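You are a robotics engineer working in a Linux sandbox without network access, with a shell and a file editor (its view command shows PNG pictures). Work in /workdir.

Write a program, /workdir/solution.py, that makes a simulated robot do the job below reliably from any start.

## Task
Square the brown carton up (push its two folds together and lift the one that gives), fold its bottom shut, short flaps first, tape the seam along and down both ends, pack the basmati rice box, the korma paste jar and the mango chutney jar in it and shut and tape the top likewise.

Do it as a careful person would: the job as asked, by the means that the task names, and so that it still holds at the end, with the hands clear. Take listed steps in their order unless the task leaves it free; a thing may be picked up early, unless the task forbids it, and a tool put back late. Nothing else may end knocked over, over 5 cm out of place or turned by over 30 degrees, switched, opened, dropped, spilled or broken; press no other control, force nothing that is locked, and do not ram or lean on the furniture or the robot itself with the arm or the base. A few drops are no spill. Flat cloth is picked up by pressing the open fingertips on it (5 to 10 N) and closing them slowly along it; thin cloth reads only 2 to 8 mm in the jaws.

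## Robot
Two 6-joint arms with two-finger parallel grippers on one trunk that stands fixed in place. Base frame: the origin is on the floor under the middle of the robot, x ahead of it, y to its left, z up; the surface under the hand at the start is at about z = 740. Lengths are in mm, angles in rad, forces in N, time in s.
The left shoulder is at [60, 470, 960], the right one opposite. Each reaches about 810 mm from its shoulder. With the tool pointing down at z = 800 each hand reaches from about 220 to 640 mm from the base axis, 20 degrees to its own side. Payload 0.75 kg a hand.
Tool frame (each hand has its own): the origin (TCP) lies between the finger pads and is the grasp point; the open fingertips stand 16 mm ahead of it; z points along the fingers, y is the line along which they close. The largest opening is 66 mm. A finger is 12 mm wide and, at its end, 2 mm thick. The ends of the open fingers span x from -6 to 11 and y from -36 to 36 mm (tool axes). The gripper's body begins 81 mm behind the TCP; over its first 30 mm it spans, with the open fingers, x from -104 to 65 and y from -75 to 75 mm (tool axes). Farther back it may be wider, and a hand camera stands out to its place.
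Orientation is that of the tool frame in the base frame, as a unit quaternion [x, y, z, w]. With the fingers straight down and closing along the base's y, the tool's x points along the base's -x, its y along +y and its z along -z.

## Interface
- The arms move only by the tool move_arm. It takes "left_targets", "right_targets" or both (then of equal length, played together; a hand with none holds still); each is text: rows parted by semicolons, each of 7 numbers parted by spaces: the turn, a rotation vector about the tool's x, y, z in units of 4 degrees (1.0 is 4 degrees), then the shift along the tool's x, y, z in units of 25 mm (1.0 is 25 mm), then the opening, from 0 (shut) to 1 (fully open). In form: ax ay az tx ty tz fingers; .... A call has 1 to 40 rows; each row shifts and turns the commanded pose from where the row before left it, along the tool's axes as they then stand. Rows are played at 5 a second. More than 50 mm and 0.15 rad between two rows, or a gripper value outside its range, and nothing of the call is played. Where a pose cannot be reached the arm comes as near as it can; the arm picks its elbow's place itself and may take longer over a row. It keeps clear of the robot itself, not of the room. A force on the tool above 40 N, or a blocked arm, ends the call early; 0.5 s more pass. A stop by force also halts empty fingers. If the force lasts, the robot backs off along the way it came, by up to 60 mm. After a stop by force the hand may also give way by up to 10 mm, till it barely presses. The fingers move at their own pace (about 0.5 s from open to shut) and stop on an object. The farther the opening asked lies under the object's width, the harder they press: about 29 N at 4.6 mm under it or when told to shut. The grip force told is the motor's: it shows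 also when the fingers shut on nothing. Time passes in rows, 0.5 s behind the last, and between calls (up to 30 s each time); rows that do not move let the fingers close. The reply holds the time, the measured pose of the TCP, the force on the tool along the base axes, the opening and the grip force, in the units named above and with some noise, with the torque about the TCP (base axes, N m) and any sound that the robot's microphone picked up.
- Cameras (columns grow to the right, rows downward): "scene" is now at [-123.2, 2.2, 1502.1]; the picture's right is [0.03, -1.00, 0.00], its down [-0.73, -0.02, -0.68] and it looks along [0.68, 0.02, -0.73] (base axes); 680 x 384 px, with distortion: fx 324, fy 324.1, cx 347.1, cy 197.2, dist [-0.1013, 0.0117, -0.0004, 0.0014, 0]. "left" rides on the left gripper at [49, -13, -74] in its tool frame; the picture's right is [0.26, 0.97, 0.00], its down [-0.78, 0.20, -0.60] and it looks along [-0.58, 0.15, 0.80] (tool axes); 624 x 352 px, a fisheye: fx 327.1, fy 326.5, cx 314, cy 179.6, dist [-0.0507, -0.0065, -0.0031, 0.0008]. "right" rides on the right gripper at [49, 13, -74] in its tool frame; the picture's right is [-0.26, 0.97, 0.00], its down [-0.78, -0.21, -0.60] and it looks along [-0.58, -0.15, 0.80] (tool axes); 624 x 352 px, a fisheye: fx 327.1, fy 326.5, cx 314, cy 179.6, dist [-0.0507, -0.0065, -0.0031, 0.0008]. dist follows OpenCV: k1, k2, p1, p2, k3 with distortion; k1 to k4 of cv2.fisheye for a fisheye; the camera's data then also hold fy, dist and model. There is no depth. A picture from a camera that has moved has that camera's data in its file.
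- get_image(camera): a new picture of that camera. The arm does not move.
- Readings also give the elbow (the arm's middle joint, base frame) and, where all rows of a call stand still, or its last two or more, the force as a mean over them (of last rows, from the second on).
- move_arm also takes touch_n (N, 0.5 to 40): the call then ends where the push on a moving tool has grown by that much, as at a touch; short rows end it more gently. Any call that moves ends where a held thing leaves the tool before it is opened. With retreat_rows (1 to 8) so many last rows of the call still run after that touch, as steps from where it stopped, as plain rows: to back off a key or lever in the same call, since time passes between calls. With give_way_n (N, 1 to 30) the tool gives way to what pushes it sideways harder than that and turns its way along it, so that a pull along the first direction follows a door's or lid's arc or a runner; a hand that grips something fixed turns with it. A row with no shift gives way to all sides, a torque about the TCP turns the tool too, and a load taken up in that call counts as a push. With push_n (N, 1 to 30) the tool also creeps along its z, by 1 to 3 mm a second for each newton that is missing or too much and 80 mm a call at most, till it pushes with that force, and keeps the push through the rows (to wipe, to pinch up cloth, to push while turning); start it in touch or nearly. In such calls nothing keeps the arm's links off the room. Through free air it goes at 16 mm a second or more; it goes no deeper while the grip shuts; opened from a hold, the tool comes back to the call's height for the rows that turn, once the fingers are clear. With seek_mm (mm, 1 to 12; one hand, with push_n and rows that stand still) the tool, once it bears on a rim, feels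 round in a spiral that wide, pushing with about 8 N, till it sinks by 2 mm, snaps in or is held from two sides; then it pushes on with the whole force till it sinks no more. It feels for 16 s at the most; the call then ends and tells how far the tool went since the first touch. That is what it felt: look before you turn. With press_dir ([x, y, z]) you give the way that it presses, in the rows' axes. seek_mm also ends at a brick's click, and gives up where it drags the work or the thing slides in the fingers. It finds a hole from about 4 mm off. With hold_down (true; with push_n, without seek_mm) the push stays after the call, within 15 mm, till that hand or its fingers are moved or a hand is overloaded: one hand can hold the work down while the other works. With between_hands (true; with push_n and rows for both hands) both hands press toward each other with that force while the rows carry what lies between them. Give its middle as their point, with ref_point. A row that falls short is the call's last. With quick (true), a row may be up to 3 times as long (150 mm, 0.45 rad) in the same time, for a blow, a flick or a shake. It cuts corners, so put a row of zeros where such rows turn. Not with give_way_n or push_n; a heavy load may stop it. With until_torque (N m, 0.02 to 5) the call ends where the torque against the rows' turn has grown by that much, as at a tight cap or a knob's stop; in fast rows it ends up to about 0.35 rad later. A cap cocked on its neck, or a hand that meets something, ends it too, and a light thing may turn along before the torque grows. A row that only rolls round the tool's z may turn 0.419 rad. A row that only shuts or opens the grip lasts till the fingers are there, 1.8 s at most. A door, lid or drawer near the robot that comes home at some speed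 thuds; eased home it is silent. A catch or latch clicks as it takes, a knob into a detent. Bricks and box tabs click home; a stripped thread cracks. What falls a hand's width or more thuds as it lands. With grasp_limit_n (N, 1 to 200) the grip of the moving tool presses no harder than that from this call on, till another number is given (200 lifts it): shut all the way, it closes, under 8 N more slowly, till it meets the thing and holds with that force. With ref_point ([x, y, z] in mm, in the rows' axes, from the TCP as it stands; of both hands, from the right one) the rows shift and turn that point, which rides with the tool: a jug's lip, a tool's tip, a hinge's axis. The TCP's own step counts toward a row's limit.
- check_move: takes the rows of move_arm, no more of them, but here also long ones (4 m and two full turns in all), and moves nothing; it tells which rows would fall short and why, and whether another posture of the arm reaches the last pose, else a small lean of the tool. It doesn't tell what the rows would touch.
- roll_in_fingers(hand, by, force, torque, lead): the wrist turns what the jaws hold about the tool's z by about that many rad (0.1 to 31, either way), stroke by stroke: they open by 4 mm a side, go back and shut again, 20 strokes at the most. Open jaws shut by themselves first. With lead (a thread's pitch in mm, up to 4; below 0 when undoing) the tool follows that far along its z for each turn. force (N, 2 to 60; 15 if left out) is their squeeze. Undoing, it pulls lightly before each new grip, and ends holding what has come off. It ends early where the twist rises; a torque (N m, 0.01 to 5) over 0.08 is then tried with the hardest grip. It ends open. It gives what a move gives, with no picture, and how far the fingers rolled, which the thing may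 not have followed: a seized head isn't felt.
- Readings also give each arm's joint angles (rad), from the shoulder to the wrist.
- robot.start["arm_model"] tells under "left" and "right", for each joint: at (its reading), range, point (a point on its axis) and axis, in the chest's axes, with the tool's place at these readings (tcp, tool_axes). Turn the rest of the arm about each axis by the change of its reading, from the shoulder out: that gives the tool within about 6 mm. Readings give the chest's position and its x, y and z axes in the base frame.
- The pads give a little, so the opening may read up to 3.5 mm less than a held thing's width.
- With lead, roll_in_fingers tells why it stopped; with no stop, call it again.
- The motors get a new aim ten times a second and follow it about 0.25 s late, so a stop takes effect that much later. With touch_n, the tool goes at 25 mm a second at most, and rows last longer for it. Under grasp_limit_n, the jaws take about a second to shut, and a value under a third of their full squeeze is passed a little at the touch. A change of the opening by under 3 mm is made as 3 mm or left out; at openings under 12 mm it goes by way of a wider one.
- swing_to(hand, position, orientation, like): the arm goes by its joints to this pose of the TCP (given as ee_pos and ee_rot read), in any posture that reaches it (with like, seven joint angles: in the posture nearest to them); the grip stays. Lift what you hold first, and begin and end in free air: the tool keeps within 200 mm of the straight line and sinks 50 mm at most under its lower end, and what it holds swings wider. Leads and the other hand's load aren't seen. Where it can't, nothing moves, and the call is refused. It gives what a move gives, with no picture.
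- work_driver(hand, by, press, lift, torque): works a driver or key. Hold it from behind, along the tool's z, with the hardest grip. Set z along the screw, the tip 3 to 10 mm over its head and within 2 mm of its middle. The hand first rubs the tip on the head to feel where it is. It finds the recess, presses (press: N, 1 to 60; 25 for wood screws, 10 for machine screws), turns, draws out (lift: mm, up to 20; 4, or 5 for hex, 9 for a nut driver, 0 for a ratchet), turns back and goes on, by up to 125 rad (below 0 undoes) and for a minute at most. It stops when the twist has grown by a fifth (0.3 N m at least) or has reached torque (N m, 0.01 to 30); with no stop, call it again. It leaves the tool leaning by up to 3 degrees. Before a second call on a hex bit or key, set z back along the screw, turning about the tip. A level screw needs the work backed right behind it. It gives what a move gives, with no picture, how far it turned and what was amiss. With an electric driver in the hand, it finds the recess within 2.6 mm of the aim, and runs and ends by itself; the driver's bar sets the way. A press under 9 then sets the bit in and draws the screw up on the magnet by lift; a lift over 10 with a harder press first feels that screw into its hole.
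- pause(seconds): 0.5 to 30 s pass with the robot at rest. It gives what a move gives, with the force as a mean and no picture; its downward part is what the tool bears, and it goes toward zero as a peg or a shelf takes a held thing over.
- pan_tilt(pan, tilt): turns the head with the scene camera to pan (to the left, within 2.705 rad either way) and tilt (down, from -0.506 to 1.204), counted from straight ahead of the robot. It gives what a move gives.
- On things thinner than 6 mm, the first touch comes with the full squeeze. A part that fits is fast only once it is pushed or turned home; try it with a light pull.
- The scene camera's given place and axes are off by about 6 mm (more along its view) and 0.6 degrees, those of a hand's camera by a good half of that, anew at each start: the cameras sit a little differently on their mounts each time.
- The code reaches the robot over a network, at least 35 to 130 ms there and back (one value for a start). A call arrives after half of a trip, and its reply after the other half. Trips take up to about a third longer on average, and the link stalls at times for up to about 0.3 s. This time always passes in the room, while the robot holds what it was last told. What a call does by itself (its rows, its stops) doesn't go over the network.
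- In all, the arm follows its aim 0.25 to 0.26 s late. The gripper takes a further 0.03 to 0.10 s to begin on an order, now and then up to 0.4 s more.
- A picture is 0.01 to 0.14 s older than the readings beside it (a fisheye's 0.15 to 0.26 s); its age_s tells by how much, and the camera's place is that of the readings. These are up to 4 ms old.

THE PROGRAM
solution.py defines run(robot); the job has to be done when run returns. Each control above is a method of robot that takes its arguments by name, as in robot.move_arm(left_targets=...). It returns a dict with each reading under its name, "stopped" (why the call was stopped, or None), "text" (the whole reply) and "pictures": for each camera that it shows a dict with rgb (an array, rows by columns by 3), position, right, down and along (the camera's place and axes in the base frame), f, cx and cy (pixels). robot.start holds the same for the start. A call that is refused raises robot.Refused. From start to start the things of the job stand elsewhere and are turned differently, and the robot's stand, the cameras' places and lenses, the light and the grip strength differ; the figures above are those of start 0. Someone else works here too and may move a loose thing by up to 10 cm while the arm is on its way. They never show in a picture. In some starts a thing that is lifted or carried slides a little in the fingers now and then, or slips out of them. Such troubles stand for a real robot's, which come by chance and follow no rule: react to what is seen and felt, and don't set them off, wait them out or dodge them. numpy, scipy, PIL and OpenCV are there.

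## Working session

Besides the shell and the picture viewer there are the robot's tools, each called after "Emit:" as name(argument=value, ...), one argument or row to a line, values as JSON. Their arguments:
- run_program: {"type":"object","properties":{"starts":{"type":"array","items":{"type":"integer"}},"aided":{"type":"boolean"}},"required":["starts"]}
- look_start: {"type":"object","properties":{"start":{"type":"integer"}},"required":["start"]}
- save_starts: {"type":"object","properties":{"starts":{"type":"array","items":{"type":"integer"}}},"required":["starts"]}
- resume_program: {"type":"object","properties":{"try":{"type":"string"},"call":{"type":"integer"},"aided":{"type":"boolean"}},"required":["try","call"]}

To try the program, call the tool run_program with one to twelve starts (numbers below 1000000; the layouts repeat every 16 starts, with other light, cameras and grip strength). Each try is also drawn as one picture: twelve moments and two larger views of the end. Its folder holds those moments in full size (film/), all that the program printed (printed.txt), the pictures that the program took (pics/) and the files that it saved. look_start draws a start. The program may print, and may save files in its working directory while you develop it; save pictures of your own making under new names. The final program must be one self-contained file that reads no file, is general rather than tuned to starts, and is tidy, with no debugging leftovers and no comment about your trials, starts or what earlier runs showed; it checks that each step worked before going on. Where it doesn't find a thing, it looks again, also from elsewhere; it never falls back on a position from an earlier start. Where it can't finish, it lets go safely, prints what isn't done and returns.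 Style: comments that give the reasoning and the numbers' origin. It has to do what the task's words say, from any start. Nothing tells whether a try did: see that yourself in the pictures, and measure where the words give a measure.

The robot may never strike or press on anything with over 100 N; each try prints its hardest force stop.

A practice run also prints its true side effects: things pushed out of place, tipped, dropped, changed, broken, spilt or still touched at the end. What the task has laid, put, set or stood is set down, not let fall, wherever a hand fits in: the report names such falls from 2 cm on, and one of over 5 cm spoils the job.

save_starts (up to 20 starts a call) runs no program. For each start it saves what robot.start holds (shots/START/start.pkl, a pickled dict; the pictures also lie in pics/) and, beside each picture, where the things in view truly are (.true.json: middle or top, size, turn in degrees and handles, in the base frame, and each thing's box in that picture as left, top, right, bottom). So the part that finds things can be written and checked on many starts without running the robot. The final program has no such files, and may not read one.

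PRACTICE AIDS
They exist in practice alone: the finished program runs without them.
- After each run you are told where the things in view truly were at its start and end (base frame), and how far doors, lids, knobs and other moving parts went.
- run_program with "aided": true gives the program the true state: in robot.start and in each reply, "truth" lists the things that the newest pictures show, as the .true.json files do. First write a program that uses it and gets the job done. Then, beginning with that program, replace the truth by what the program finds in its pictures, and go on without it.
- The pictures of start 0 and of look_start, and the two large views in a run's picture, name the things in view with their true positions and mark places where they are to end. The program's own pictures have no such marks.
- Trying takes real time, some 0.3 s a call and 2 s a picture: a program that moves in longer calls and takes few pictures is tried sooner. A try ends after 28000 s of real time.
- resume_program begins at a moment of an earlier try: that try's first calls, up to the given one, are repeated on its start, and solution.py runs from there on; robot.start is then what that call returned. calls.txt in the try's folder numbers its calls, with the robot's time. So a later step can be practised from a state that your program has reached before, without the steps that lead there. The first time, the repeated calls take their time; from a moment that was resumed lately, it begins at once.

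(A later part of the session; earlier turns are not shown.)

```bash
cd /workdir; ls; ls dev work; cat mk last; cat dev/lib0.py; cat dev/geo.py
```

```text
__pycache__
dev
last
mk
pics
runs
shots
solution.py
start0
work
dev:
e.py
geo.py
lib.py
lib0.py

work:
crop.py
ks.py
lay.py
m.png
m2.png
m3.png
mont.py
t.py
u.py
#!/bin/bash
# mk exp.py [run call]
cd /workdir
if [ -n "$2" ]; then r=$(basename $(ls -d runs/$2* | head -1)); echo "RESUME=('$r',$3)" > solution.py; else echo "RESUME=None" > solution.py; fi
cat ${LIB:-dev/lib0.py dev/geo.py} $1 >> solution.py
cat >> solution.py <<'EOT'
_run=run
def run(robot):
    import sys,traceback
    old=sys.stdout; sys.stdout=open('log.txt','w',buffering=1)
    try: _run(robot)
    except Exception: traceback.print_exc(file=sys.stdout)
    sys.stdout=old
EOT
python3 -m py_compile solution.py
#!/bin/bash
# last [cols scale]: log of the newest run, and a sheet of its pictures
cd /workdir; d=$(ls -dt runs/*/ | head -1); echo $d; cat $d/log.txt
rm -f work/m.png; ls $d/p/*.png >/dev/null 2>&1 && python3 work/mont.py work/m.png ${1:-3} ${2:-1} $d/p/*.png
import numpy as np, os, json, pickle, cv2, re
from scipy.spatial.transform import Rotation as Rot
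np.set_printoptions(precision=1, suppress=True, linewidth=200)
def V(*a): return np.array(a, float)
def unit(v): v=np.asarray(v,float); return v/np.linalg.norm(v)
def rot(axis,deg): return Rot.from_rotvec(unit(axis)*np.radians(deg)).as_matrix()
def frame(z,y):
    z=unit(z); y=np.asarray(y,float); y=unit(y-z*(y@z)); return np.column_stack([np.cross(y,z),y,z])
X,Y,Z=np.eye(3)
DOWN=frame([0,0,-1],[0,1,0])
HANDS=('left','right')
class Bot:
    def __init__(s,robot):
        s.r=robot; s.last=robot.start; s.n=0; s.mem={}
        if RESUME: s.__dict__.update(pickle.load(open(f'/workdir/runs/{RESUME[0]}/state/{RESUME[1]}.pkl','rb')))
        else: s.cmd={h:[s.pos(h),s.ori(h),min(1,s.last[h+'_width']/66)] for h in HANDS}
        s.T=getattr(s,'T',{}); s.upd(robot.start)
    def upd(s,r):
        for t in r.get('truth',[]): s.T[t['name'].replace('brown carton ','')]=t
        s.fresh=[t['name'].replace('brown carton ','') for t in r.get('truth',[])]
    def pos(s,h): return np.array(s.last[h+'_ee_pos'])
    def ori(s,h): return Rot.from_quat(s.last[h+'_ee_rot']).as_matrix()
    def force(s,h): return np.array(s.last.get(h+"_mean force",s.last[h+"_contact_force"]))
    def call(s,name,**k):
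        r=getattr(s.r,name)(**k); s.n+=1; s.upd(r)
        if 'left_ee_pos' in r: s.last=r
        for l in r['text'].split('\n'):
            if not l.startswith(('time','left_','right_','chest','head pan','taken','stops so far','stopped in','left joints allow','right joints allow')): print('    >>',l[:300])
        return r
    def save(s):
        os.makedirs('state',exist_ok=True)
        pickle.dump({'cmd':s.cmd,'n':s.n,'mem':s.mem,'T':s.T,'last':{k:v for k,v in s.last.items() if k!='pictures'}},open(f'state/{s.n}.pkl','wb'))
    def angles(s):
        return " ".join("".join(w[0] for w in k.split())+f"={s.T[k]["now"]:.0f}" for k in sorted(s.fresh) if "now" in s.T[k] and abs(s.T[k]["now"])>0.5 and k!="back wall")
    def show(s,tag='',hands=HANDS,ang=True):
        out=f'[{s.n}] t={s.last["time"]:.0f} {tag}'
        for h in hands:
            c=s.cmd[h]
            out+=f' | {h[0]} p{s.pos(h).round().astype(int)} e{(s.pos(h)-c[0]).round().astype(int)} F{s.force(h).round().astype(int)} w{s.last[h+"_width"]}'
        if ang: out+=" || "+s.angles()
        if s.last['stopped']: out+=' STOP '+str(s.last['stopped'])[:60]
        print(out)
    def rows(s,h,poses):
        p,R,g=s.cmd[h]; out=[]
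        for q,Q,gg in poses:
            a=np.degrees(Rot.from_matrix(R.T@Q).as_rotvec())/4; t=R.T@(q-p)/25
            out.append(' '.join(f'{x:.4f}' for x in(*a,*t,gg))); p,R=q,Q
        return ';'.join(out)
    def play(s,plans,check=True,**k):
        n=len(next(iter(plans.values())))
        for h,p in plans.items():
            bad=limits(h,[s.cmd[h]]+p,s.last[h+'_joint angles'][5]<0)
            if bad and check: raise RuntimeError(f'{h} path: {bad}')
        for i in range(0,n,40):
            r=s.call('move_arm',**{h+'_targets':s.rows(h,p[i:i+40]) for h,p in plans.items()},**k)
            st=r['stopped']
            if 'out of reach' in r['text'] or 'clear of' in r['text']:
                for h in plans: s.cmd[h]=[s.pos(h),s.ori(h),s.cmd[h][2]]
                s.save(); raise RuntimeError('fell short')
            for h,p in plans.items():
                p=[s.cmd[h]]+p[i:i+40]
                if not st: s.cmd[h]=list(p[-1]); continue
                m=re.search(r'row (\d+)',st); j=min(int(m.group(1)),len(p)-1) if m else len(p)-1
                if 'measured one' in st: s.cmd[h]=[s.pos(h),s.ori(h),p[j][2]]
                else:
                    d=p[j][0]-p[j-1][0]; d=d/max(1e-9,np.linalg.norm(d))
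                    s.cmd[h]=[p[j][0]+d*((s.pos(h)-p[j][0])@d),p[j][1],p[j][2]]
            if st: break
            s.save()
        s.save(); return r
    def move(s,step=35,turn=7,n=None,hold=0,left=None,right=None,**k):
        goals={h:g for h,g in(('left',left),('right',right)) if g is not None}; N=1
        for h,g in goals.items():
            g=[c if x is None else x for x,c in zip(list(g)+[None]*3,s.cmd[h])]; g[0]=np.asarray(g[0],float); goals[h]=g
            N=max(N,np.linalg.norm(g[0]-s.cmd[h][0])/step,np.degrees(Rot.from_matrix(s.cmd[h][1].T@g[1]).magnitude())/turn)
        N=n or int(np.ceil(N)); plans={}
        for h,g in goals.items():
            p,R,_=s.cmd[h]; w=Rot.from_matrix(R.T@g[1]).as_rotvec()
            plans[h]=[(p+(g[0]-p)*t,R@Rot.from_rotvec(w*t).as_matrix(),g[2]) for t in np.r_[np.arange(1,N+1)/N,np.ones(hold)]]
        return s.play(plans,**k)
    def pic(s,c):
        r=s.call('get_image',camera=c); s.save(); p=r['pictures'][c]
        os.makedirs('p',exist_ok=True); cv2.imwrite(f'p/{s.n:03d}{c[0]}.png',p['rgb'][...,::-1])
        pickle.dump((p,r.get('truth'),{k:v for k,v in s.last.items() if k not in('pictures','truth')}),open(f'p/{s.n:03d}{c[0]}.pkl','wb'))
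        return p
    def head(s,pan,tilt): s.call('pan_tilt',pan=pan,tilt=tilt); s.save()
def tcp(tip,R): return tip-16*R[:,2]
def touch(b,h,d,n=7,step=4):
    r=b.move(**{h:(b.cmd[h][0]+np.asarray(d,float),)},step=step,touch_n=n); return bool(r['stopped'])
def rel(b,h,d,**k): return b.move(**{h:(b.cmd[h][0]+np.asarray(d,float),)},**k)
def sync(b,h,p=None,R=None):
    p=b.pos(h) if p is None else p; R=b.ori(h) if R is None else R
    b.call('swing_to',hand=h,position=[float(x) for x in p],orientation=[float(x) for x in Rot.from_matrix(R).as_quat()],like=list(b.last[h+'_joint angles']))
    b.cmd[h][:2]=[np.array(p,float),R]; b.save()
def brief(b,*names):
    for n in names:
        t=b.T.get(n if n!='carton' else 'brown carton')
        if t: print('     ',n,'' if (n if n!='carton' else 'brown carton') in b.fresh else '(old)',{k:v for k,v in t.items() if k in('centre','top','yaw','tilt','axis','pivot','now','handles')})
class Cam:
    def __init__(s,p):
        s.p=np.array(p['position'],float); R=np.column_stack([p['right'],p['down'],p['along']]); u,_,vt=np.linalg.svd(R); s.R=u@vt
        s.f=V(p['f'],p['fy']); s.c=V(p['cx'],p['cy']); s.k=np.array(p['dist']); s.fish=p['model']=='fisheye'; s.rgb=p.get('rgb')
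    def proj(s,P):
        q=(np.asarray(P,float)-s.p)@s.R; x,y,z=q[...,0],q[...,1],q[...,2]; k=s.k
        if s.fish:
            r=np.hypot(x,y)+1e-9; t=np.arctan2(r,z); d=t*(1+k[0]*t**2+k[1]*t**4+k[2]*t**6+k[3]*t**8)/r; u,v=x*d,y*d
        else:
            x,y=x/z,y/z; r=x*x+y*y; d=1+k[0]*r+k[1]*r*r+k[4]*r**3
            u=x*d+2*k[2]*x*y+k[3]*(r+2*x*x); v=y*d+k[2]*(r+2*y*y)+2*k[3]*x*y
        return np.stack([u,v],-1)*s.f+s.c
    def ray(s,uv):
        uv=np.asarray(uv,float); K=np.array([[s.f[0],0,s.c[0]],[0,s.f[1],s.c[1]],[0,0,1]]); a=uv.reshape(-1,1,2)
        n=(cv2.fisheye.undistortPoints(a,K,s.k) if s.fish else cv2.undistortPoints(a,K,s.k)).reshape(uv.shape)
        d=np.concatenate([n,np.ones(n.shape[:-1]+(1,))],-1)@s.R.T; return d/np.linalg.norm(d,axis=-1,keepdims=True)
    def at(s,uv,z):
        d=s.ray(uv); return s.p+d*((z-s.p[2])/d[...,2:])
UP,FORE,HAND=305.9,300.0,199.7
def ik(h,p,R,flip=False):
    """returns waist, shoulder, elbow, roll, pitch, twist (deg) + elbow pos; None if out of reach"""
    S=V(60,470 if h=='left' else -470,960); W=p-HAND*R[:,2]; d=W-S; r=np.hypot(*d[:2]); L=np.linalg.norm(d)
    if L>UP+FORE-3: return None
    az=np.arctan2(d[1],d[0]); e=V(np.cos(az),np.sin(az),0); side=np.cross(Z,e)
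    a=np.arctan2(d[2],r)+np.arccos((UP**2+L*L-FORE**2)/(2*UP*L)); E=S+UP*(e*np.cos(a)+Z*np.sin(a)); f=(W-E)/FORE
    sh=np.pi/2-a-np.arctan2(60,300); el=np.pi/2-np.arctan2(f[2],f@e)-sh
    up=np.cross(f,side); z=R[:,2]; pitch=np.arccos(np.clip(f@z,-1,1)); roll=np.arctan2(z@side,-(z@up))
    if flip: pitch=-pitch; roll=roll-np.pi*np.sign(roll)
    ax=side*np.cos(roll)+up*np.sin(roll); tw=np.arctan2(np.cross(ax,R[:,1])@z,ax@R[:,1])
    return np.degrees([az,sh,el,roll,pitch,tw]),E

LO=V(-170,-102,4,-172,-103,-172); HI=V(170,68,176,172,124,172)
def limits(h,poses,flip=False):
    prev=None
    for i,(p,R,*_) in enumerate(poses):
        q=ik(h,p,R,flip)
        if q is None: return f'row {i} too far {p}'
        q=q[0]
        if prev is not None: q=prev+(q-prev+180)%360-180
        if i and ((q<LO)|(q>HI)).any(): return f'row {i} joints {q}'
        if prev is not None and np.abs(q-prev).max()>45: return f'row {i} jump {prev} {q}'
        prev=q
def gunR(phi,s=Y,n=-Z):
    gx=np.cos(np.radians(phi))*n+np.sin(np.radians(phi))*s; gy=np.sin(np.radians(phi))*n-np.cos(np.radians(phi))*s
    return np.column_stack([-gx,gy,np.cross(-gx,gy)])
def readings(h,q):
    q=np.radians(q); s=-1 if h=='left' else 1
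    return [float(x) for x in (s*q[0],q[1],0,q[2],s*q[3],q[4],s*q[5])]
def swing(b,h,p,R,flip):
    q=ik(h,np.asarray(p,float),R,flip)[0]
    b.call('swing_to',hand=h,position=[float(x) for x in p],orientation=[float(x) for x in Rot.from_matrix(R).as_quat()],like=readings(h,q))
    b.cmd[h][:2]=[np.array(p,float),R]; b.save()
def fk(h,q):
    az,sh,el,roll,pitch,tw=np.radians(q); S=V(60,470 if h=='left' else -470,960)
    e=V(np.cos(az),np.sin(az),0); side=np.cross(Z,e); a=np.pi/2-sh-np.arctan2(60,300); c=np.pi/2-el-sh
    E=S+UP*(e*np.cos(a)+Z*np.sin(a)); f=e*np.cos(c)+Z*np.sin(c); W=E+FORE*f; up=np.cross(f,side)
    z=f*np.cos(pitch)+(side*np.sin(roll)-up*np.cos(roll))*np.sin(pitch); ax=side*np.cos(roll)+up*np.sin(roll)
    y=ax*np.cos(tw)+np.cross(z,ax)*np.sin(tw)
    return W+HAND*z,np.column_stack([np.cross(y,z),y,z])
def qnow(b,h):
    j=np.degrees(b.last[h+'_joint angles']); s=-1 if h=='left' else 1
    m=V(s*j[0],j[1],j[3],s*j[4],j[5],s*j[6]); q=ik(h,*b.cmd[h][:2],m[4]<0)[0]
    return m+(q-m+180)%360-180
def jposes(h,qs,g,step=35,turn=7):
    out=[]
    for q0,q1 in zip(qs,qs[1:]):
        n=2
        while True:
            P=[fk(h,q0+(q1-q0)*t) for t in np.linspace(0,1,n+1)]
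            if all(np.linalg.norm(a[0]-c[0])<step and np.degrees(Rot.from_matrix(a[1].T@c[1]).magnitude())<turn for a,c in zip(P,P[1:])) and np.abs(q1-q0).max()/n<12: break
            n+=max(1,n//5)
        out+=[(p,R,g) for p,R in P[1:]]
    return out
def jmove(b,h,*qs,pts=(V(0,0,16),),hold=0,floor=800):
    P=jposes(h,[qnow(b,h)]+[np.array(q,float) for q in qs],b.cmd[h][2]); low=min((p+R@x)[2] for p,R,_ in P for x in pts)
    if low<floor: raise RuntimeError(f'jmove too low {low}')
    return b.play({h:P+P[-1:]*hold},check=False)
def best(h,p,R,b):
    """R or R turned half round, whichever is nearer in twist"""
    q=qnow(b,h); return min((R,R@rot(Z,180)),key=lambda Q:abs(ik(h,p,Q)[0][5]-q[5]))
def goto(b,h,p,R,flip=False,**k):
    return jmove(b,h,ik(h,np.asarray(p,float),R,flip)[0],**k)
def cframe(T):
    l=np.array(T['left wall']['centre']); r=np.array(T['right wall']['centre']); u=unit((l-r)*[1,1,0]); return (l+r)/2*[1,1,0],u,np.cross(u,Z)
def sd(a): return np.sin(np.radians(a))
def cd(a): return np.cos(np.radians(a))
def iframe(T):
    t=T['inside']; u=V(cd(t['yaw']),sd(t['yaw']),0); u*=np.sign(u[1]); return np.array(t['top'])*[1,1,0],u,np.cross(u,Z)
CAM={'left':(V(49,-13,-74),unit([-.58,.15,.8])),'right':(V(49,13,-74),unit([-.58,-.15,.8]))}
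def aim(h,eye,target,xhint):
    """tool pose that puts the hand camera at eye, looking at target, tool x toward xhint"""
    o,a=CAM[h]; d=unit(np.asarray(target,float)-eye)
    A=frame(a,np.cross(a,X)); B=frame(d,np.cross(d,xhint)); R=B@A.T
    return np.asarray(eye,float)-R@o,R
RO=V(-185,-45,0)
def gun(b,c,u,w):
    g=b.T['red tape gun']; C=np.array(g['centre']); H=np.array(g['handles'][0]); d=H-C
    ang=np.degrees(np.arctan2(-(d@u),d[2]))+np.degrees(np.arctan2(17,93))
    gx=-Z*cd(ang)+u*sd(ang); gy=-Z*sd(ang)-u*cd(ang); r=C+138*gx-55*gy-c
    print('      phi %.0f roller u%.0f w%.0f z%.0f'%(ang,r@u,r@w,r[2]),[k for k in b.fresh if 'tape' in k and 'gun' not in k], b.T['inside']['top'],b.T['inside']['yaw'])
```

```bash
cd /workdir; cat work/ks.py; cat work/u.py; cat work/lay.py; ls tries 2>/dev/null | tail -5; ls -d */ | head -30
```

```text
exec(open('/workdir/work/u.py').read())
def gpose(c,s,uu,z,phi,al,sg,gx0=-55):
    gx=-Z*cd(phi)+s*sd(phi); gy=-Z*sd(phi)-s*cd(phi); gz=np.cross(gx,gy)
    R=frame(-gz*cd(al)+gx*sd(al),sg*gy); return c+s*uu+Z*z+(gx0-138)*gx+(55-15)*gy,R
def path(zt,a=40,e=-55):
    K=[(-150,zt-55,a),(-128,zt-55,a),(-128,zt,a),(-113,zt+15,30),(-90,zt+15,10),(85,zt+15,-5),(100,zt+15,e+10),(128,zt,e),(128,zt-55,e),(140,zt-50,-15)]
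    return [np.array(a)+(np.array(b)-a)*t for a,b in zip(K,K[1:]) for t in np.arange(0,1,.25)]
for al in (-35,-20,0,20,35,45):
 for flip in (0,1):
  for sg in (1,-1):
   for psi in (0,10,20,30,35):
    for c in (V(355,-30,0),V(355,-80,0),V(355,-130,0),V(355,-180,0)):
     s=V(-sd(psi),cd(psi),0); Q=[];D=[]
     try:
      for zt in (919,845):
        q=[]
        for k in path(zt):
            p,R=gpose(c,s,*k,al,sg); q.append(ik('right',p,R,flip)[0]); W=p-200*R[:,2]-V(60,-470,960); D.append((np.hypot(*W[:2]),np.linalg.norm(W),W[2]+960))
        Q.append(np.degrees(np.unwrap(np.radians(q),axis=0)))
     except TypeError: continue
     Q=np.vstack(Q); D=np.array(D); lo,hi=Q.min(0),Q.max(0)
     if D[:,1].max()>590 or D[:,0].min()<170 or max(-lo[5],hi[5])>170 or max(-lo[3],hi[3])>170 or hi[4]>120 or lo[4]<-100: continue
     print(al,'flip' if flip else '',sg,psi,c[:2],'roll %.0f..%.0f pitch %.0f..%.0f twist %.0f..%.0f rad %.0f..%.0f zmin %.0f'%(lo[3],hi[3],lo[4],hi[4],lo[5],hi[5],D[:,0].min(),D[:,1].max(),D[:,2].min()))
import sys,pickle,glob
RESUME=None
exec(open('/workdir/dev/lib0.py').read()); exec(open('/workdir/dev/geo.py').read())
def load(f):
    p,t,r=pickle.load(open(f,'rb')); return Cam(p),{x['name'].replace('brown carton ',''):x for x in (t or [])},r
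def ortho(c,o,ex,ey,xr,yr,s):
    xs=np.arange(xr[0],xr[1],1/s); ys=np.arange(yr[1],yr[0],-1/s)
    P=o+xs[None,:,None]*ex+ys[:,None,None]*ey; uv=c.proj(P).astype(np.float32)
    im=cv2.remap(c.rgb[...,::-1],uv[...,0],uv[...,1],cv2.INTER_CUBIC).copy()
    return im
def grid(im,xr,yr,s,d=20):
    for x in range(int(np.ceil(xr[0]/d))*d,int(xr[1]),d):
        u=int((x-xr[0])*s); cv2.line(im,(u,0),(u,im.shape[0]),(255,255,0),1) if 0 else None; cv2.putText(im,str(x),(u-10,12),0,.4,(255,255,0),1)
        for y in range(int(np.ceil(yr[0]/d))*d,int(yr[1]),d):
            v=int((yr[1]-y)*s); cv2.circle(im,(u,v),1,(255,255,0),-1); cv2.putText(im,str(y),(2,v+4),0,.4,(255,255,0),1)
    return im
import json,glob,numpy as np,cv2
S=0.42; tiles=[]
for n in range(16):
    T=[]
    for f in glob.glob(f'shots/{n}/pics/*.true.json'):
        d=json.load(open(f)); T+= d if isinstance(d,list) else d.get('things',d.get('truth',[]))
    im=np.full((270,480,3),255,np.uint8); P=lambda x,y:(int((520-y)*S),int((830-x)*S))
    cv2.line(im,P(230,520),P(230,-620),(0,0,0),1); cv2.circle(im,P(370,-30),3,(0,0,255),-1)
    for h in(470,-470): cv2.circle(im,P(60,h),int(600*S),(220,220,220),1)
    seen=set(); out=[]
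    for t in T:
        if 'size' not in t or 'centre' not in t or len(t['size'])<3: continue
        k=(t['name'],tuple(t['centre']))
        if k in seen: continue
        seen.add(k); c=np.array(t['centre'][:2]); a=np.radians(t['yaw']); e=np.array([np.cos(a),np.sin(a)]); f=np.array([-e[1],e[0]]); sx,sy=t['size'][0]/2,t['size'][1]/2
        nm=t['name']; col=(160,160,160)
        if nm=='brown carton': c=c+e*75; sx=185; sy=127; col=(0,100,200)
        if 'rice' in nm: col=(255,0,0)
        if 'jar' in nm: col=(0,160,0)
        if 'gun' in nm: col=(0,0,255)
        if 'carton leaflet' in nm: col=(200,0,200)
        if 'jar' in nm: cv2.circle(im,P(*c),int(27*S),col,2)
        else: cv2.polylines(im,[np.array([P(*(c+i*sx*e+j*sy*f)) for i,j in((1,1),(1,-1),(-1,-1),(-1,1))])],True,col,1+(col!=(160,160,160)))
        if col!=(160,160,160) or 'star' in nm: out.append(f"{nm.split()[0][:3]+nm.split()[-1][:1]} {t['centre'][0]:.0f},{t['centre'][1]:.0f}"+('' if 'jar' in nm or 'star' in nm else f"/{t['yaw']:.0f}"))
    print(n,' | '.join(sorted(out)))
    cv2.putText(im,str(n),(4,16),0,.6,(0,0,0),2); cv2.rectangle(im,(0,0),(479,269),(0,0,0),1); tiles.append(im)
cv2.imwrite('work/m.png',np.vstack([np.hstack(tiles[i:i+4]) for i in range(0,16,4)]))
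__pycache__/
dev/
pics/
runs/
shots/
start0/
work/
```

```bash
cd /workdir; ls runs; cat dev/e.py; cat runs/045*/log.txt | tail -60; python3 work/lay.py
```

```text
002_start0
003_start0
004_start0
005_start0
006_start10
007_start10
008_start10
009_start10
010_start10
011_start10
012_start10
013_start10
014_start10
015_start10
016_start10
017_start10
018_start10
019_start10
020_start10
021_start10
022_start10
023_start10
024_start10
025_start10
026_start10
027_start10
028_start10
029_start10
030_start10
031_start10
032_start10
033_start10
034_start10
035_start10
036_start10
037_start10
038_start10
039_start10
040_start10
041_start10
042_start10
043_start10
044_start10
045_start10
def run(robot):
    b=Bot(robot); T=b.T; b.pic('scene'); c,u,w=iframe(T)
    def go(uu,z,phi=0,**k):
        R0=gunR(phi,u); b.move(right=(c+u*uu+w*6+Z*z-R0@RO,R0@rot(Y,-7)),**k); b.pic('left'); b.show((uu,z,phi),['right'],0); gun(b,c,u,w)
    go(80,918,-4,step=8); go(112,918,-4,step=8); go(132,918,-4,step=5); go(136,900,-4,step=5); go(134,885,-4,step=5); go(134,875,-4,step=5)
    go(160,875,0,step=5); go(170,875,15,step=5);  go(170,950,15,step=10)
    go(100,1050,0,step=10)
    >> heard: snap, rip
[197] t=276 (80, 918, -4) | r p[ 333   21 1112] e[-2  1  7] F[ 0 14  8] w21.6
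      phi -7 roller u73 w-3 z935 [] [327.0, -28.0, 911.0] -94.0
    >> heard: rip
[199] t=278 (112, 918, -4) | r p[ 336   51 1113] e[-1  0  7] F[ -3 -17   0] w21.6
      phi -6 roller u105 w-3 z935 [] [327.0, -28.0, 911.0] -94.0
[201] t=280 (132, 918, -4) | r p[ 339   72 1111] e[0 1 6] F[ -2 -21  -2] w21.6
      phi -6 roller u125 w-2 z934 [] [328.0, -12.0, 920.0] -94.0
[203] t=281 (136, 900, -4) | r p[ 340   73 1107] e[ 0 -2 19] F[0 1 9] w21.6
      phi -1 roller u144 w-2 z932 [] [330.0, 6.0, 928.0] -94.0
[205] t=282 (134, 885, -4) | r p[ 338   75 1082] e[-1  1  9] F[ 3 14  6] w24.5
      phi 11 roller u182 w-4 z920 [] [335.0, 48.0, 938.0] -94.0
[207] t=284 (134, 875, -4) | r p[ 338   75 1077] e[-2  2 14] F[1 9 6] w24.8
      phi 13 roller u188 w-4 z918 [] [336.0, 55.0, 939.0] -94.0
    >> heard: snap
[209] t=285 (160, 875, 0) | r p[ 338   86 1062] e[-2  0  2] F[ -2 -20  -2] w24.8
      phi 11 roller u194 w-6 z900 [] [337.0, 39.0, 939.0] -90.0
[211] t=287 (170, 875, 15) | r p[ 334   55 1042] e[-4  5  0] F[ 2 16  4] w21.6
      phi 12 roller u167 w-6 z879 [] [337.0, 39.0, 939.0] -90.0
[213] t=289 (170, 950, 15) | r p[ 336   57 1091] e[ -1   7 -26] F[  1   3 -10] w21.6
      phi 10 roller u162 w-4 z926 [] [337.0, 39.0, 939.0] -90.0
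[215] t=293 (100, 1050, 0) | r p[ 333   30 1231] e[-3  3 -4] F[ -2 -17 -11] w21.6
      phi -2 roller u91 w-5 z1055 [] [337.0, 39.0, 939.0] -90.0
0 basb 599,146/169 | gols 445,295 | korj 384,104 | manj 480,38
1 basb 548,122/-7 | broc 393,-140/-100 | carl 647,-166/-87 | korj 419,52 | manj 389,158
2 basb 400,42/103 | broc 401,-248/-102 | gols 395,245 | korj 312,194 | manj 545,93
3 basb 561,149/129 | broc 445,-55/-90 | gols 445,395 | korj 395,218 | manj 500,273
4 basb 576,154/-12 | carl 682,-180/-90 | korj 304,58 | manj 403,205 | redg 406,-518/11
5 basb 664,201/-175 | korj 383,107 | manj 548,132
6 basb 490,-28/-100 | carl 732,-280/-90 | gols 445,245 | korj 604,99 | manj 493,167
7 basb 560,41/42 | broc 395,-205/-90 | carl 682,-280/-90 | korj 353,42 | manj 447,156
8 basb 599,126/9 | gols 445,295 | korj 477,81 | manj 314,87
9 basb 588,188/-128 | gols 445,395 | korj 471,200 | manj 387,139
10 basb 572,280/40 | broc 445,-55/-90 | gols 445,395 | korj 610,165 | manj 447,241
11 basb 507,96/36 | broc 362,-162/-69 | carl 717,-220/-94 | korj 386,29 | manj 531,242
12 basb 308,101/82 | broc 445,-205/-90 | carl 732,-280/-90 | korj 505,160 | manj 455,0
13 basb 524,259/-13 | broc 445,-55/-90 | gols 445,395 | korj 334,209 | manj 411,149
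14 basb 484,146/132 | korj 313,103 | manj 619,138
15 basb 556,176/-138 | broc 437,-145/-89 | gols 445,245 | korj 387,24 | manj 299,35
```

View /workdir/start0/pics/000_scene.png

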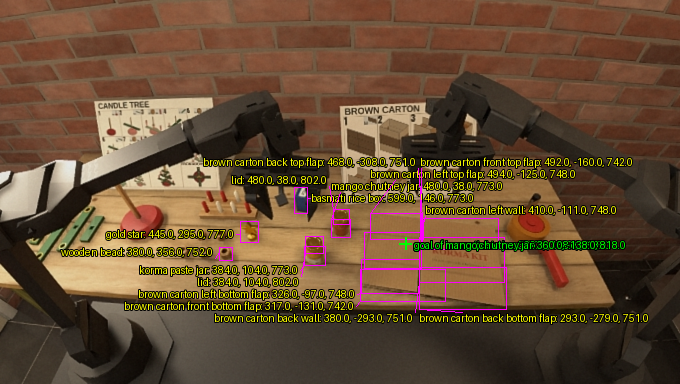

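```bash
cd /workdir; ls runs/025_start10; for r in 011 012 025 026 027 028; do echo "=== $r"; f=$(ls runs/$r*/*.py 2>/dev/null | head -1); [ -n "$f" ] && sed -n '/^def run(robot)/,/^_run=run/p' $f | head -45; done
```

```text
calls.txt
film
film.png
log.txt
p
pics
printed.txt
solution.py
state
=== 011
def run(robot):
    b=Bot(robot); T=b.T; b.pic('scene')
    Rz=rot(Z,T['inside']['yaw']+90); u=Rz@Y; w=Rz@X
    t0=np.radians(9); pr=b.pos('right'); H=pr+150*np.cos(t0)*u-150*np.sin(t0)*Z
    pl=b.pos('left'); cl=b.cmd['left'][0].copy(); off=b.cmd['right'][0]-pr
    R0=b.cmd['right'][1]
    for a,k in ((15,0.7),(22,0.5),(30,0.3),(45,0.15),(60,0.1),(75,0.1),(90,0.1)):
        t=np.radians(a); d=unit((220+150*np.cos(t))*u-150*np.sin(t)*Z)
        b.move(right=(H-150*np.cos(t)*u+150*np.sin(t)*Z+k*38*d,),left=(pl+(cl-pl)*V(k,k,1),),step=8,hold=2); b.show(f'a{a}'); print(T['inside']['top'],T['inside']['yaw'])
        if a in (30,60,90): b.pic('scene')
    b.pic('right')
    rel(b,'right',-60*u,step=5,hold=3); b.show('released'); b.pic('scene')
    b.call('pause',seconds=10); b.show('later')
_run=run
def run(robot):
    import sys,traceback
    old=sys.stdout; sys.stdout=open('log.txt','w',buffering=1)
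    try: _run(robot)
    except Exception: traceback.print_exc(file=sys.stdout)
    sys.stdout=old
=== 012
def run(robot):
    b=Bot(robot); T=b.T; b.pic('scene')
    Rz=rot(Z,T['inside']['yaw']+90); u=Rz@Y; w=Rz@X
    rel(b,'right',-50*u,step=8,hold=3); b.show('released',['right']); print(T['inside']['top'])
    rel(b,'right',-30*u,step=8,hold=3); b.show('released',['right'])
    # bend the back bottom flap down with the right fingertip
    f=T['back bottom flap']; print(f); P=np.array(f['pivot'])-40*u
    R=DOWN@rot(Z,0); R=Rz@rot(Z,90)@DOWN
    rel(b,'right',70*Z)
    b.move(right=(tcp(P-55*w+40*Z,R),R,0),hold=1); b.pic('scene')
    for d in (20,40):
        b.move(right=(tcp(P-55*w-d*Z,R),R,0),step=8,hold=2); b.show(f'down{d}',['right']); print(T['inside']['top'])
        b.move(right=(tcp(P-55*w+20*Z,R),R,0),step=15,hold=2); b.show(f'up',['right'])
    b.pic('scene')
_run=run
def run(robot):
    import sys,traceback
    old=sys.stdout; sys.stdout=open('log.txt','w',buffering=1)
    try: _run(robot)
    except Exception: traceback.print_exc(file=sys.stdout)
    sys.stdout=old
=== 025
def run(robot):
    b=Bot(robot); T=b.T; b.pic('scene')
    Rz=rot(Z,T['inside']['yaw']+90); u=Rz@Y; w=Rz@X
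    f=T['back bottom flap']; piv=np.array(f['pivot']); G=piv-58*w-0*u
    b.move(left=(b.cmd['left'][0]+30*u+50*Z,)); b.move(left=([400,200,1000],DOWN,1))
    def ori(g):
        a=np.cos(np.radians(g))*w-np.sin(np.radians(g))*Z; n=np.cross(u,a)
        return frame(a,n)
    R=ori(40); print(R,ik('right',G,R),ik('right',G,R@rot(Z,180)))
    b.move(right=([380,-300,980],))
    b.move(right=(G-45*w+80*Z,R,1),turn=6); b.show()
    b.move(right=(G-45*w+8*Z,),hold=2); b.show(); b.pic('right')
    b.move(right=(G+3*Z,),step=10,hold=2); b.show(); b.pic('right')
    b.move(right=(None,None,0),hold=4); b.show(); b.pic('scene'); brief(b,'inside','back bottom flap')
    G=b.cmd['right'][0]
    for p,dz,dx in ((50,70,10),(65,140,30),(90,210,70)):
        b.move(right=(G+dz*Z+dx*w,ori(p)),step=15,turn=4,hold=1); b.show(f'p{p}',['right']); b.pic('scene'); brief(b,'inside','back bottom flap')
_run=run
def run(robot):
    import sys,traceback
    old=sys.stdout; sys.stdout=open('log.txt','w',buffering=1)
    try: _run(robot)
    except Exception: traceback.print_exc(file=sys.stdout)
    sys.stdout=old
=== 026
def run(robot):
    b=Bot(robot); T=b.T
    rel(b,'right',[10,40,0],step=15); rel(b,'right',[0,0,-48],step=8,hold=1); b.show(); b.move(right=(None,None,.5),hold=2); rel(b,'right',[0,0,60],step=15); 
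    b.move(right=([380,-330,1100],)); b.pic('scene'); b.show('standing')
    P={}
    for h in HANDS:
        f=T[h+' bottom flap']; a=unit(np.array(f['axis'])*[1,1,0]); G=np.array(f['pivot'])+62*Z; R=frame(-Z,np.cross(Z,a))
        if R[0,0]>0: R=R@rot(Z,180)
        P[h]=(G,R); print(h,G,ik(h,G+50*Z,R))
    b.move(**{h:(P[h][0]+60*Z,P[h][1],.55) for h in HANDS},hold=1); b.show(); b.pic('scene')
    b.move(**{h:(P[h][0],) for h in HANDS},step=10,hold=1); b.show()
    b.move(**{h:(None,None,0) for h in HANDS},hold=4); b.show(); b.pic('scene')
    th=T['left wall']['now']; C={h:list(b.cmd[h]) for h in HANDS}; b.mem['C']=C; b.mem['th']=th
    for a in (60,90,120,150,165,120,90):
        b.move(**{h:(None,rot(Z,a-th)@C[h][1]) for h in HANDS},turn=4,hold=1); b.show(f'a{a}'); print('   M',b.last['left_moment'],b.last['right_moment'])
    b.pic('scene')
    b.move(**{h:(None,None,.7) for h in HANDS},hold=4); b.show(); b.move(**{h:(b.cmd[h][0]+50*Z,) for h in HANDS},step=10,hold=3);  b.pic('scene'); b.show()
_run=run
def run(robot):
    import sys,traceback
    old=sys.stdout; sys.stdout=open('log.txt','w',buffering=1)
    try: _run(robot)
    except Exception: traceback.print_exc(file=sys.stdout)
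    sys.stdout=old
=== 027
def run(robot):
    b=Bot(robot); T=b.T; b.pic('scene')
    P={}
    for h in ('right','left'):
        f=T[h+' bottom flap']; a=unit(np.array(f['axis'])*[1,1,0]); G=np.array(f['pivot'])+62*Z; R=frame(-Z,np.cross(Z,a))
        if R[1,0]*(1 if h=='left' else -1)>0: R=R@rot(Z,180)
        R=R@rot(Z,180)
        print(h,G,ik(h,G+40*Z,R),ik(h,G,rot(Z,140)@R))
        goto(b,h,G+45*Z,R); b.move(**{h:(None,None,.6)},hold=1); b.show()
        b.move(**{h:(G,)},step=10,hold=1); b.move(**{h:(None,None,0)},hold=4); b.show()
        if h=='right': rel(b,h,[-40,55,0],step=10,hold=1)
        b.pic('scene')
    th=T['left wall']['now']; C={h:list(b.cmd[h]) for h in HANDS}; b.mem['C']=C; b.mem['th']=th
    for a in (60,90,120,150,165,120,90):
        b.move(**{h:(None,rot(Z,a-th)@C[h][1]) for h in HANDS},turn=4,hold=1); b.show(f'a{a}'); print('   M',b.last['left_moment'],b.last['right_moment'])
    b.pic('scene')
    b.move(**{h:(None,None,.7) for h in HANDS},hold=4); b.show(); b.move(**{h:(b.cmd[h][0]+45*Z,) for h in HANDS},step=10,hold=3);  b.pic('scene'); b.show()
_run=run
def run(robot):
    import sys,traceback
    old=sys.stdout; sys.stdout=open('log.txt','w',buffering=1)
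    try: _run(robot)
    except Exception: traceback.print_exc(file=sys.stdout)
    sys.stdout=old
=== 028
def run(robot):
    b=Bot(robot); T=b.T; b.pic('scene')
    C=b.mem['C']; th=b.mem['th']
    def shear(a): b.move(**{h:(None,rot(Z,a-th)@C[h][1]) for h in HANDS},turn=4,hold=1); b.show(f'a{a}')
    shear(133); shear(90)
    b.move(**{h:(None,None,1) for h in HANDS},hold=4); b.show(); b.move(**{h:(b.cmd[h][0]+45*Z,) for h in HANDS},step=10,hold=3);  b.pic('scene'); b.show()
    b.call('pause',seconds=5); b.pic('scene'); b.show()
    # flap test: right hand holds its flap, left hand folds its own inwards by the pinch
    P={}
    for h in HANDS:
        f=T[h+' bottom flap']; a=unit(np.array(f['axis'])*[1,1,0]); G=np.array(f['pivot'])+62*Z; R=frame(-Z,np.cross(Z,a))
        if R[:,1]@b.cmd[h][1][:,1]<0: R=R@rot(Z,180)
        P[h]=(G,R)
    b.move(**{h:(P[h][0]+45*Z,P[h][1],.8) for h in HANDS},hold=1)
    b.move(**{h:(P[h][0],) for h in HANDS},step=10,hold=1); b.move(**{h:(None,None,0) for h in HANDS},hold=4); b.show(); b.pic('scene')
    th=T['left wall']['now']; C={h:list(b.cmd[h]) for h in HANDS}; b.mem['C']=C; b.mem['th']=th
    shear(92); b.pic('scene')
_run=run
def run(robot):
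    import sys,traceback
    old=sys.stdout; sys.stdout=open('log.txt','w',buffering=1)
    try: _run(robot)
    except Exception: traceback.print_exc(file=sys.stdout)
    sys.stdout=old
```

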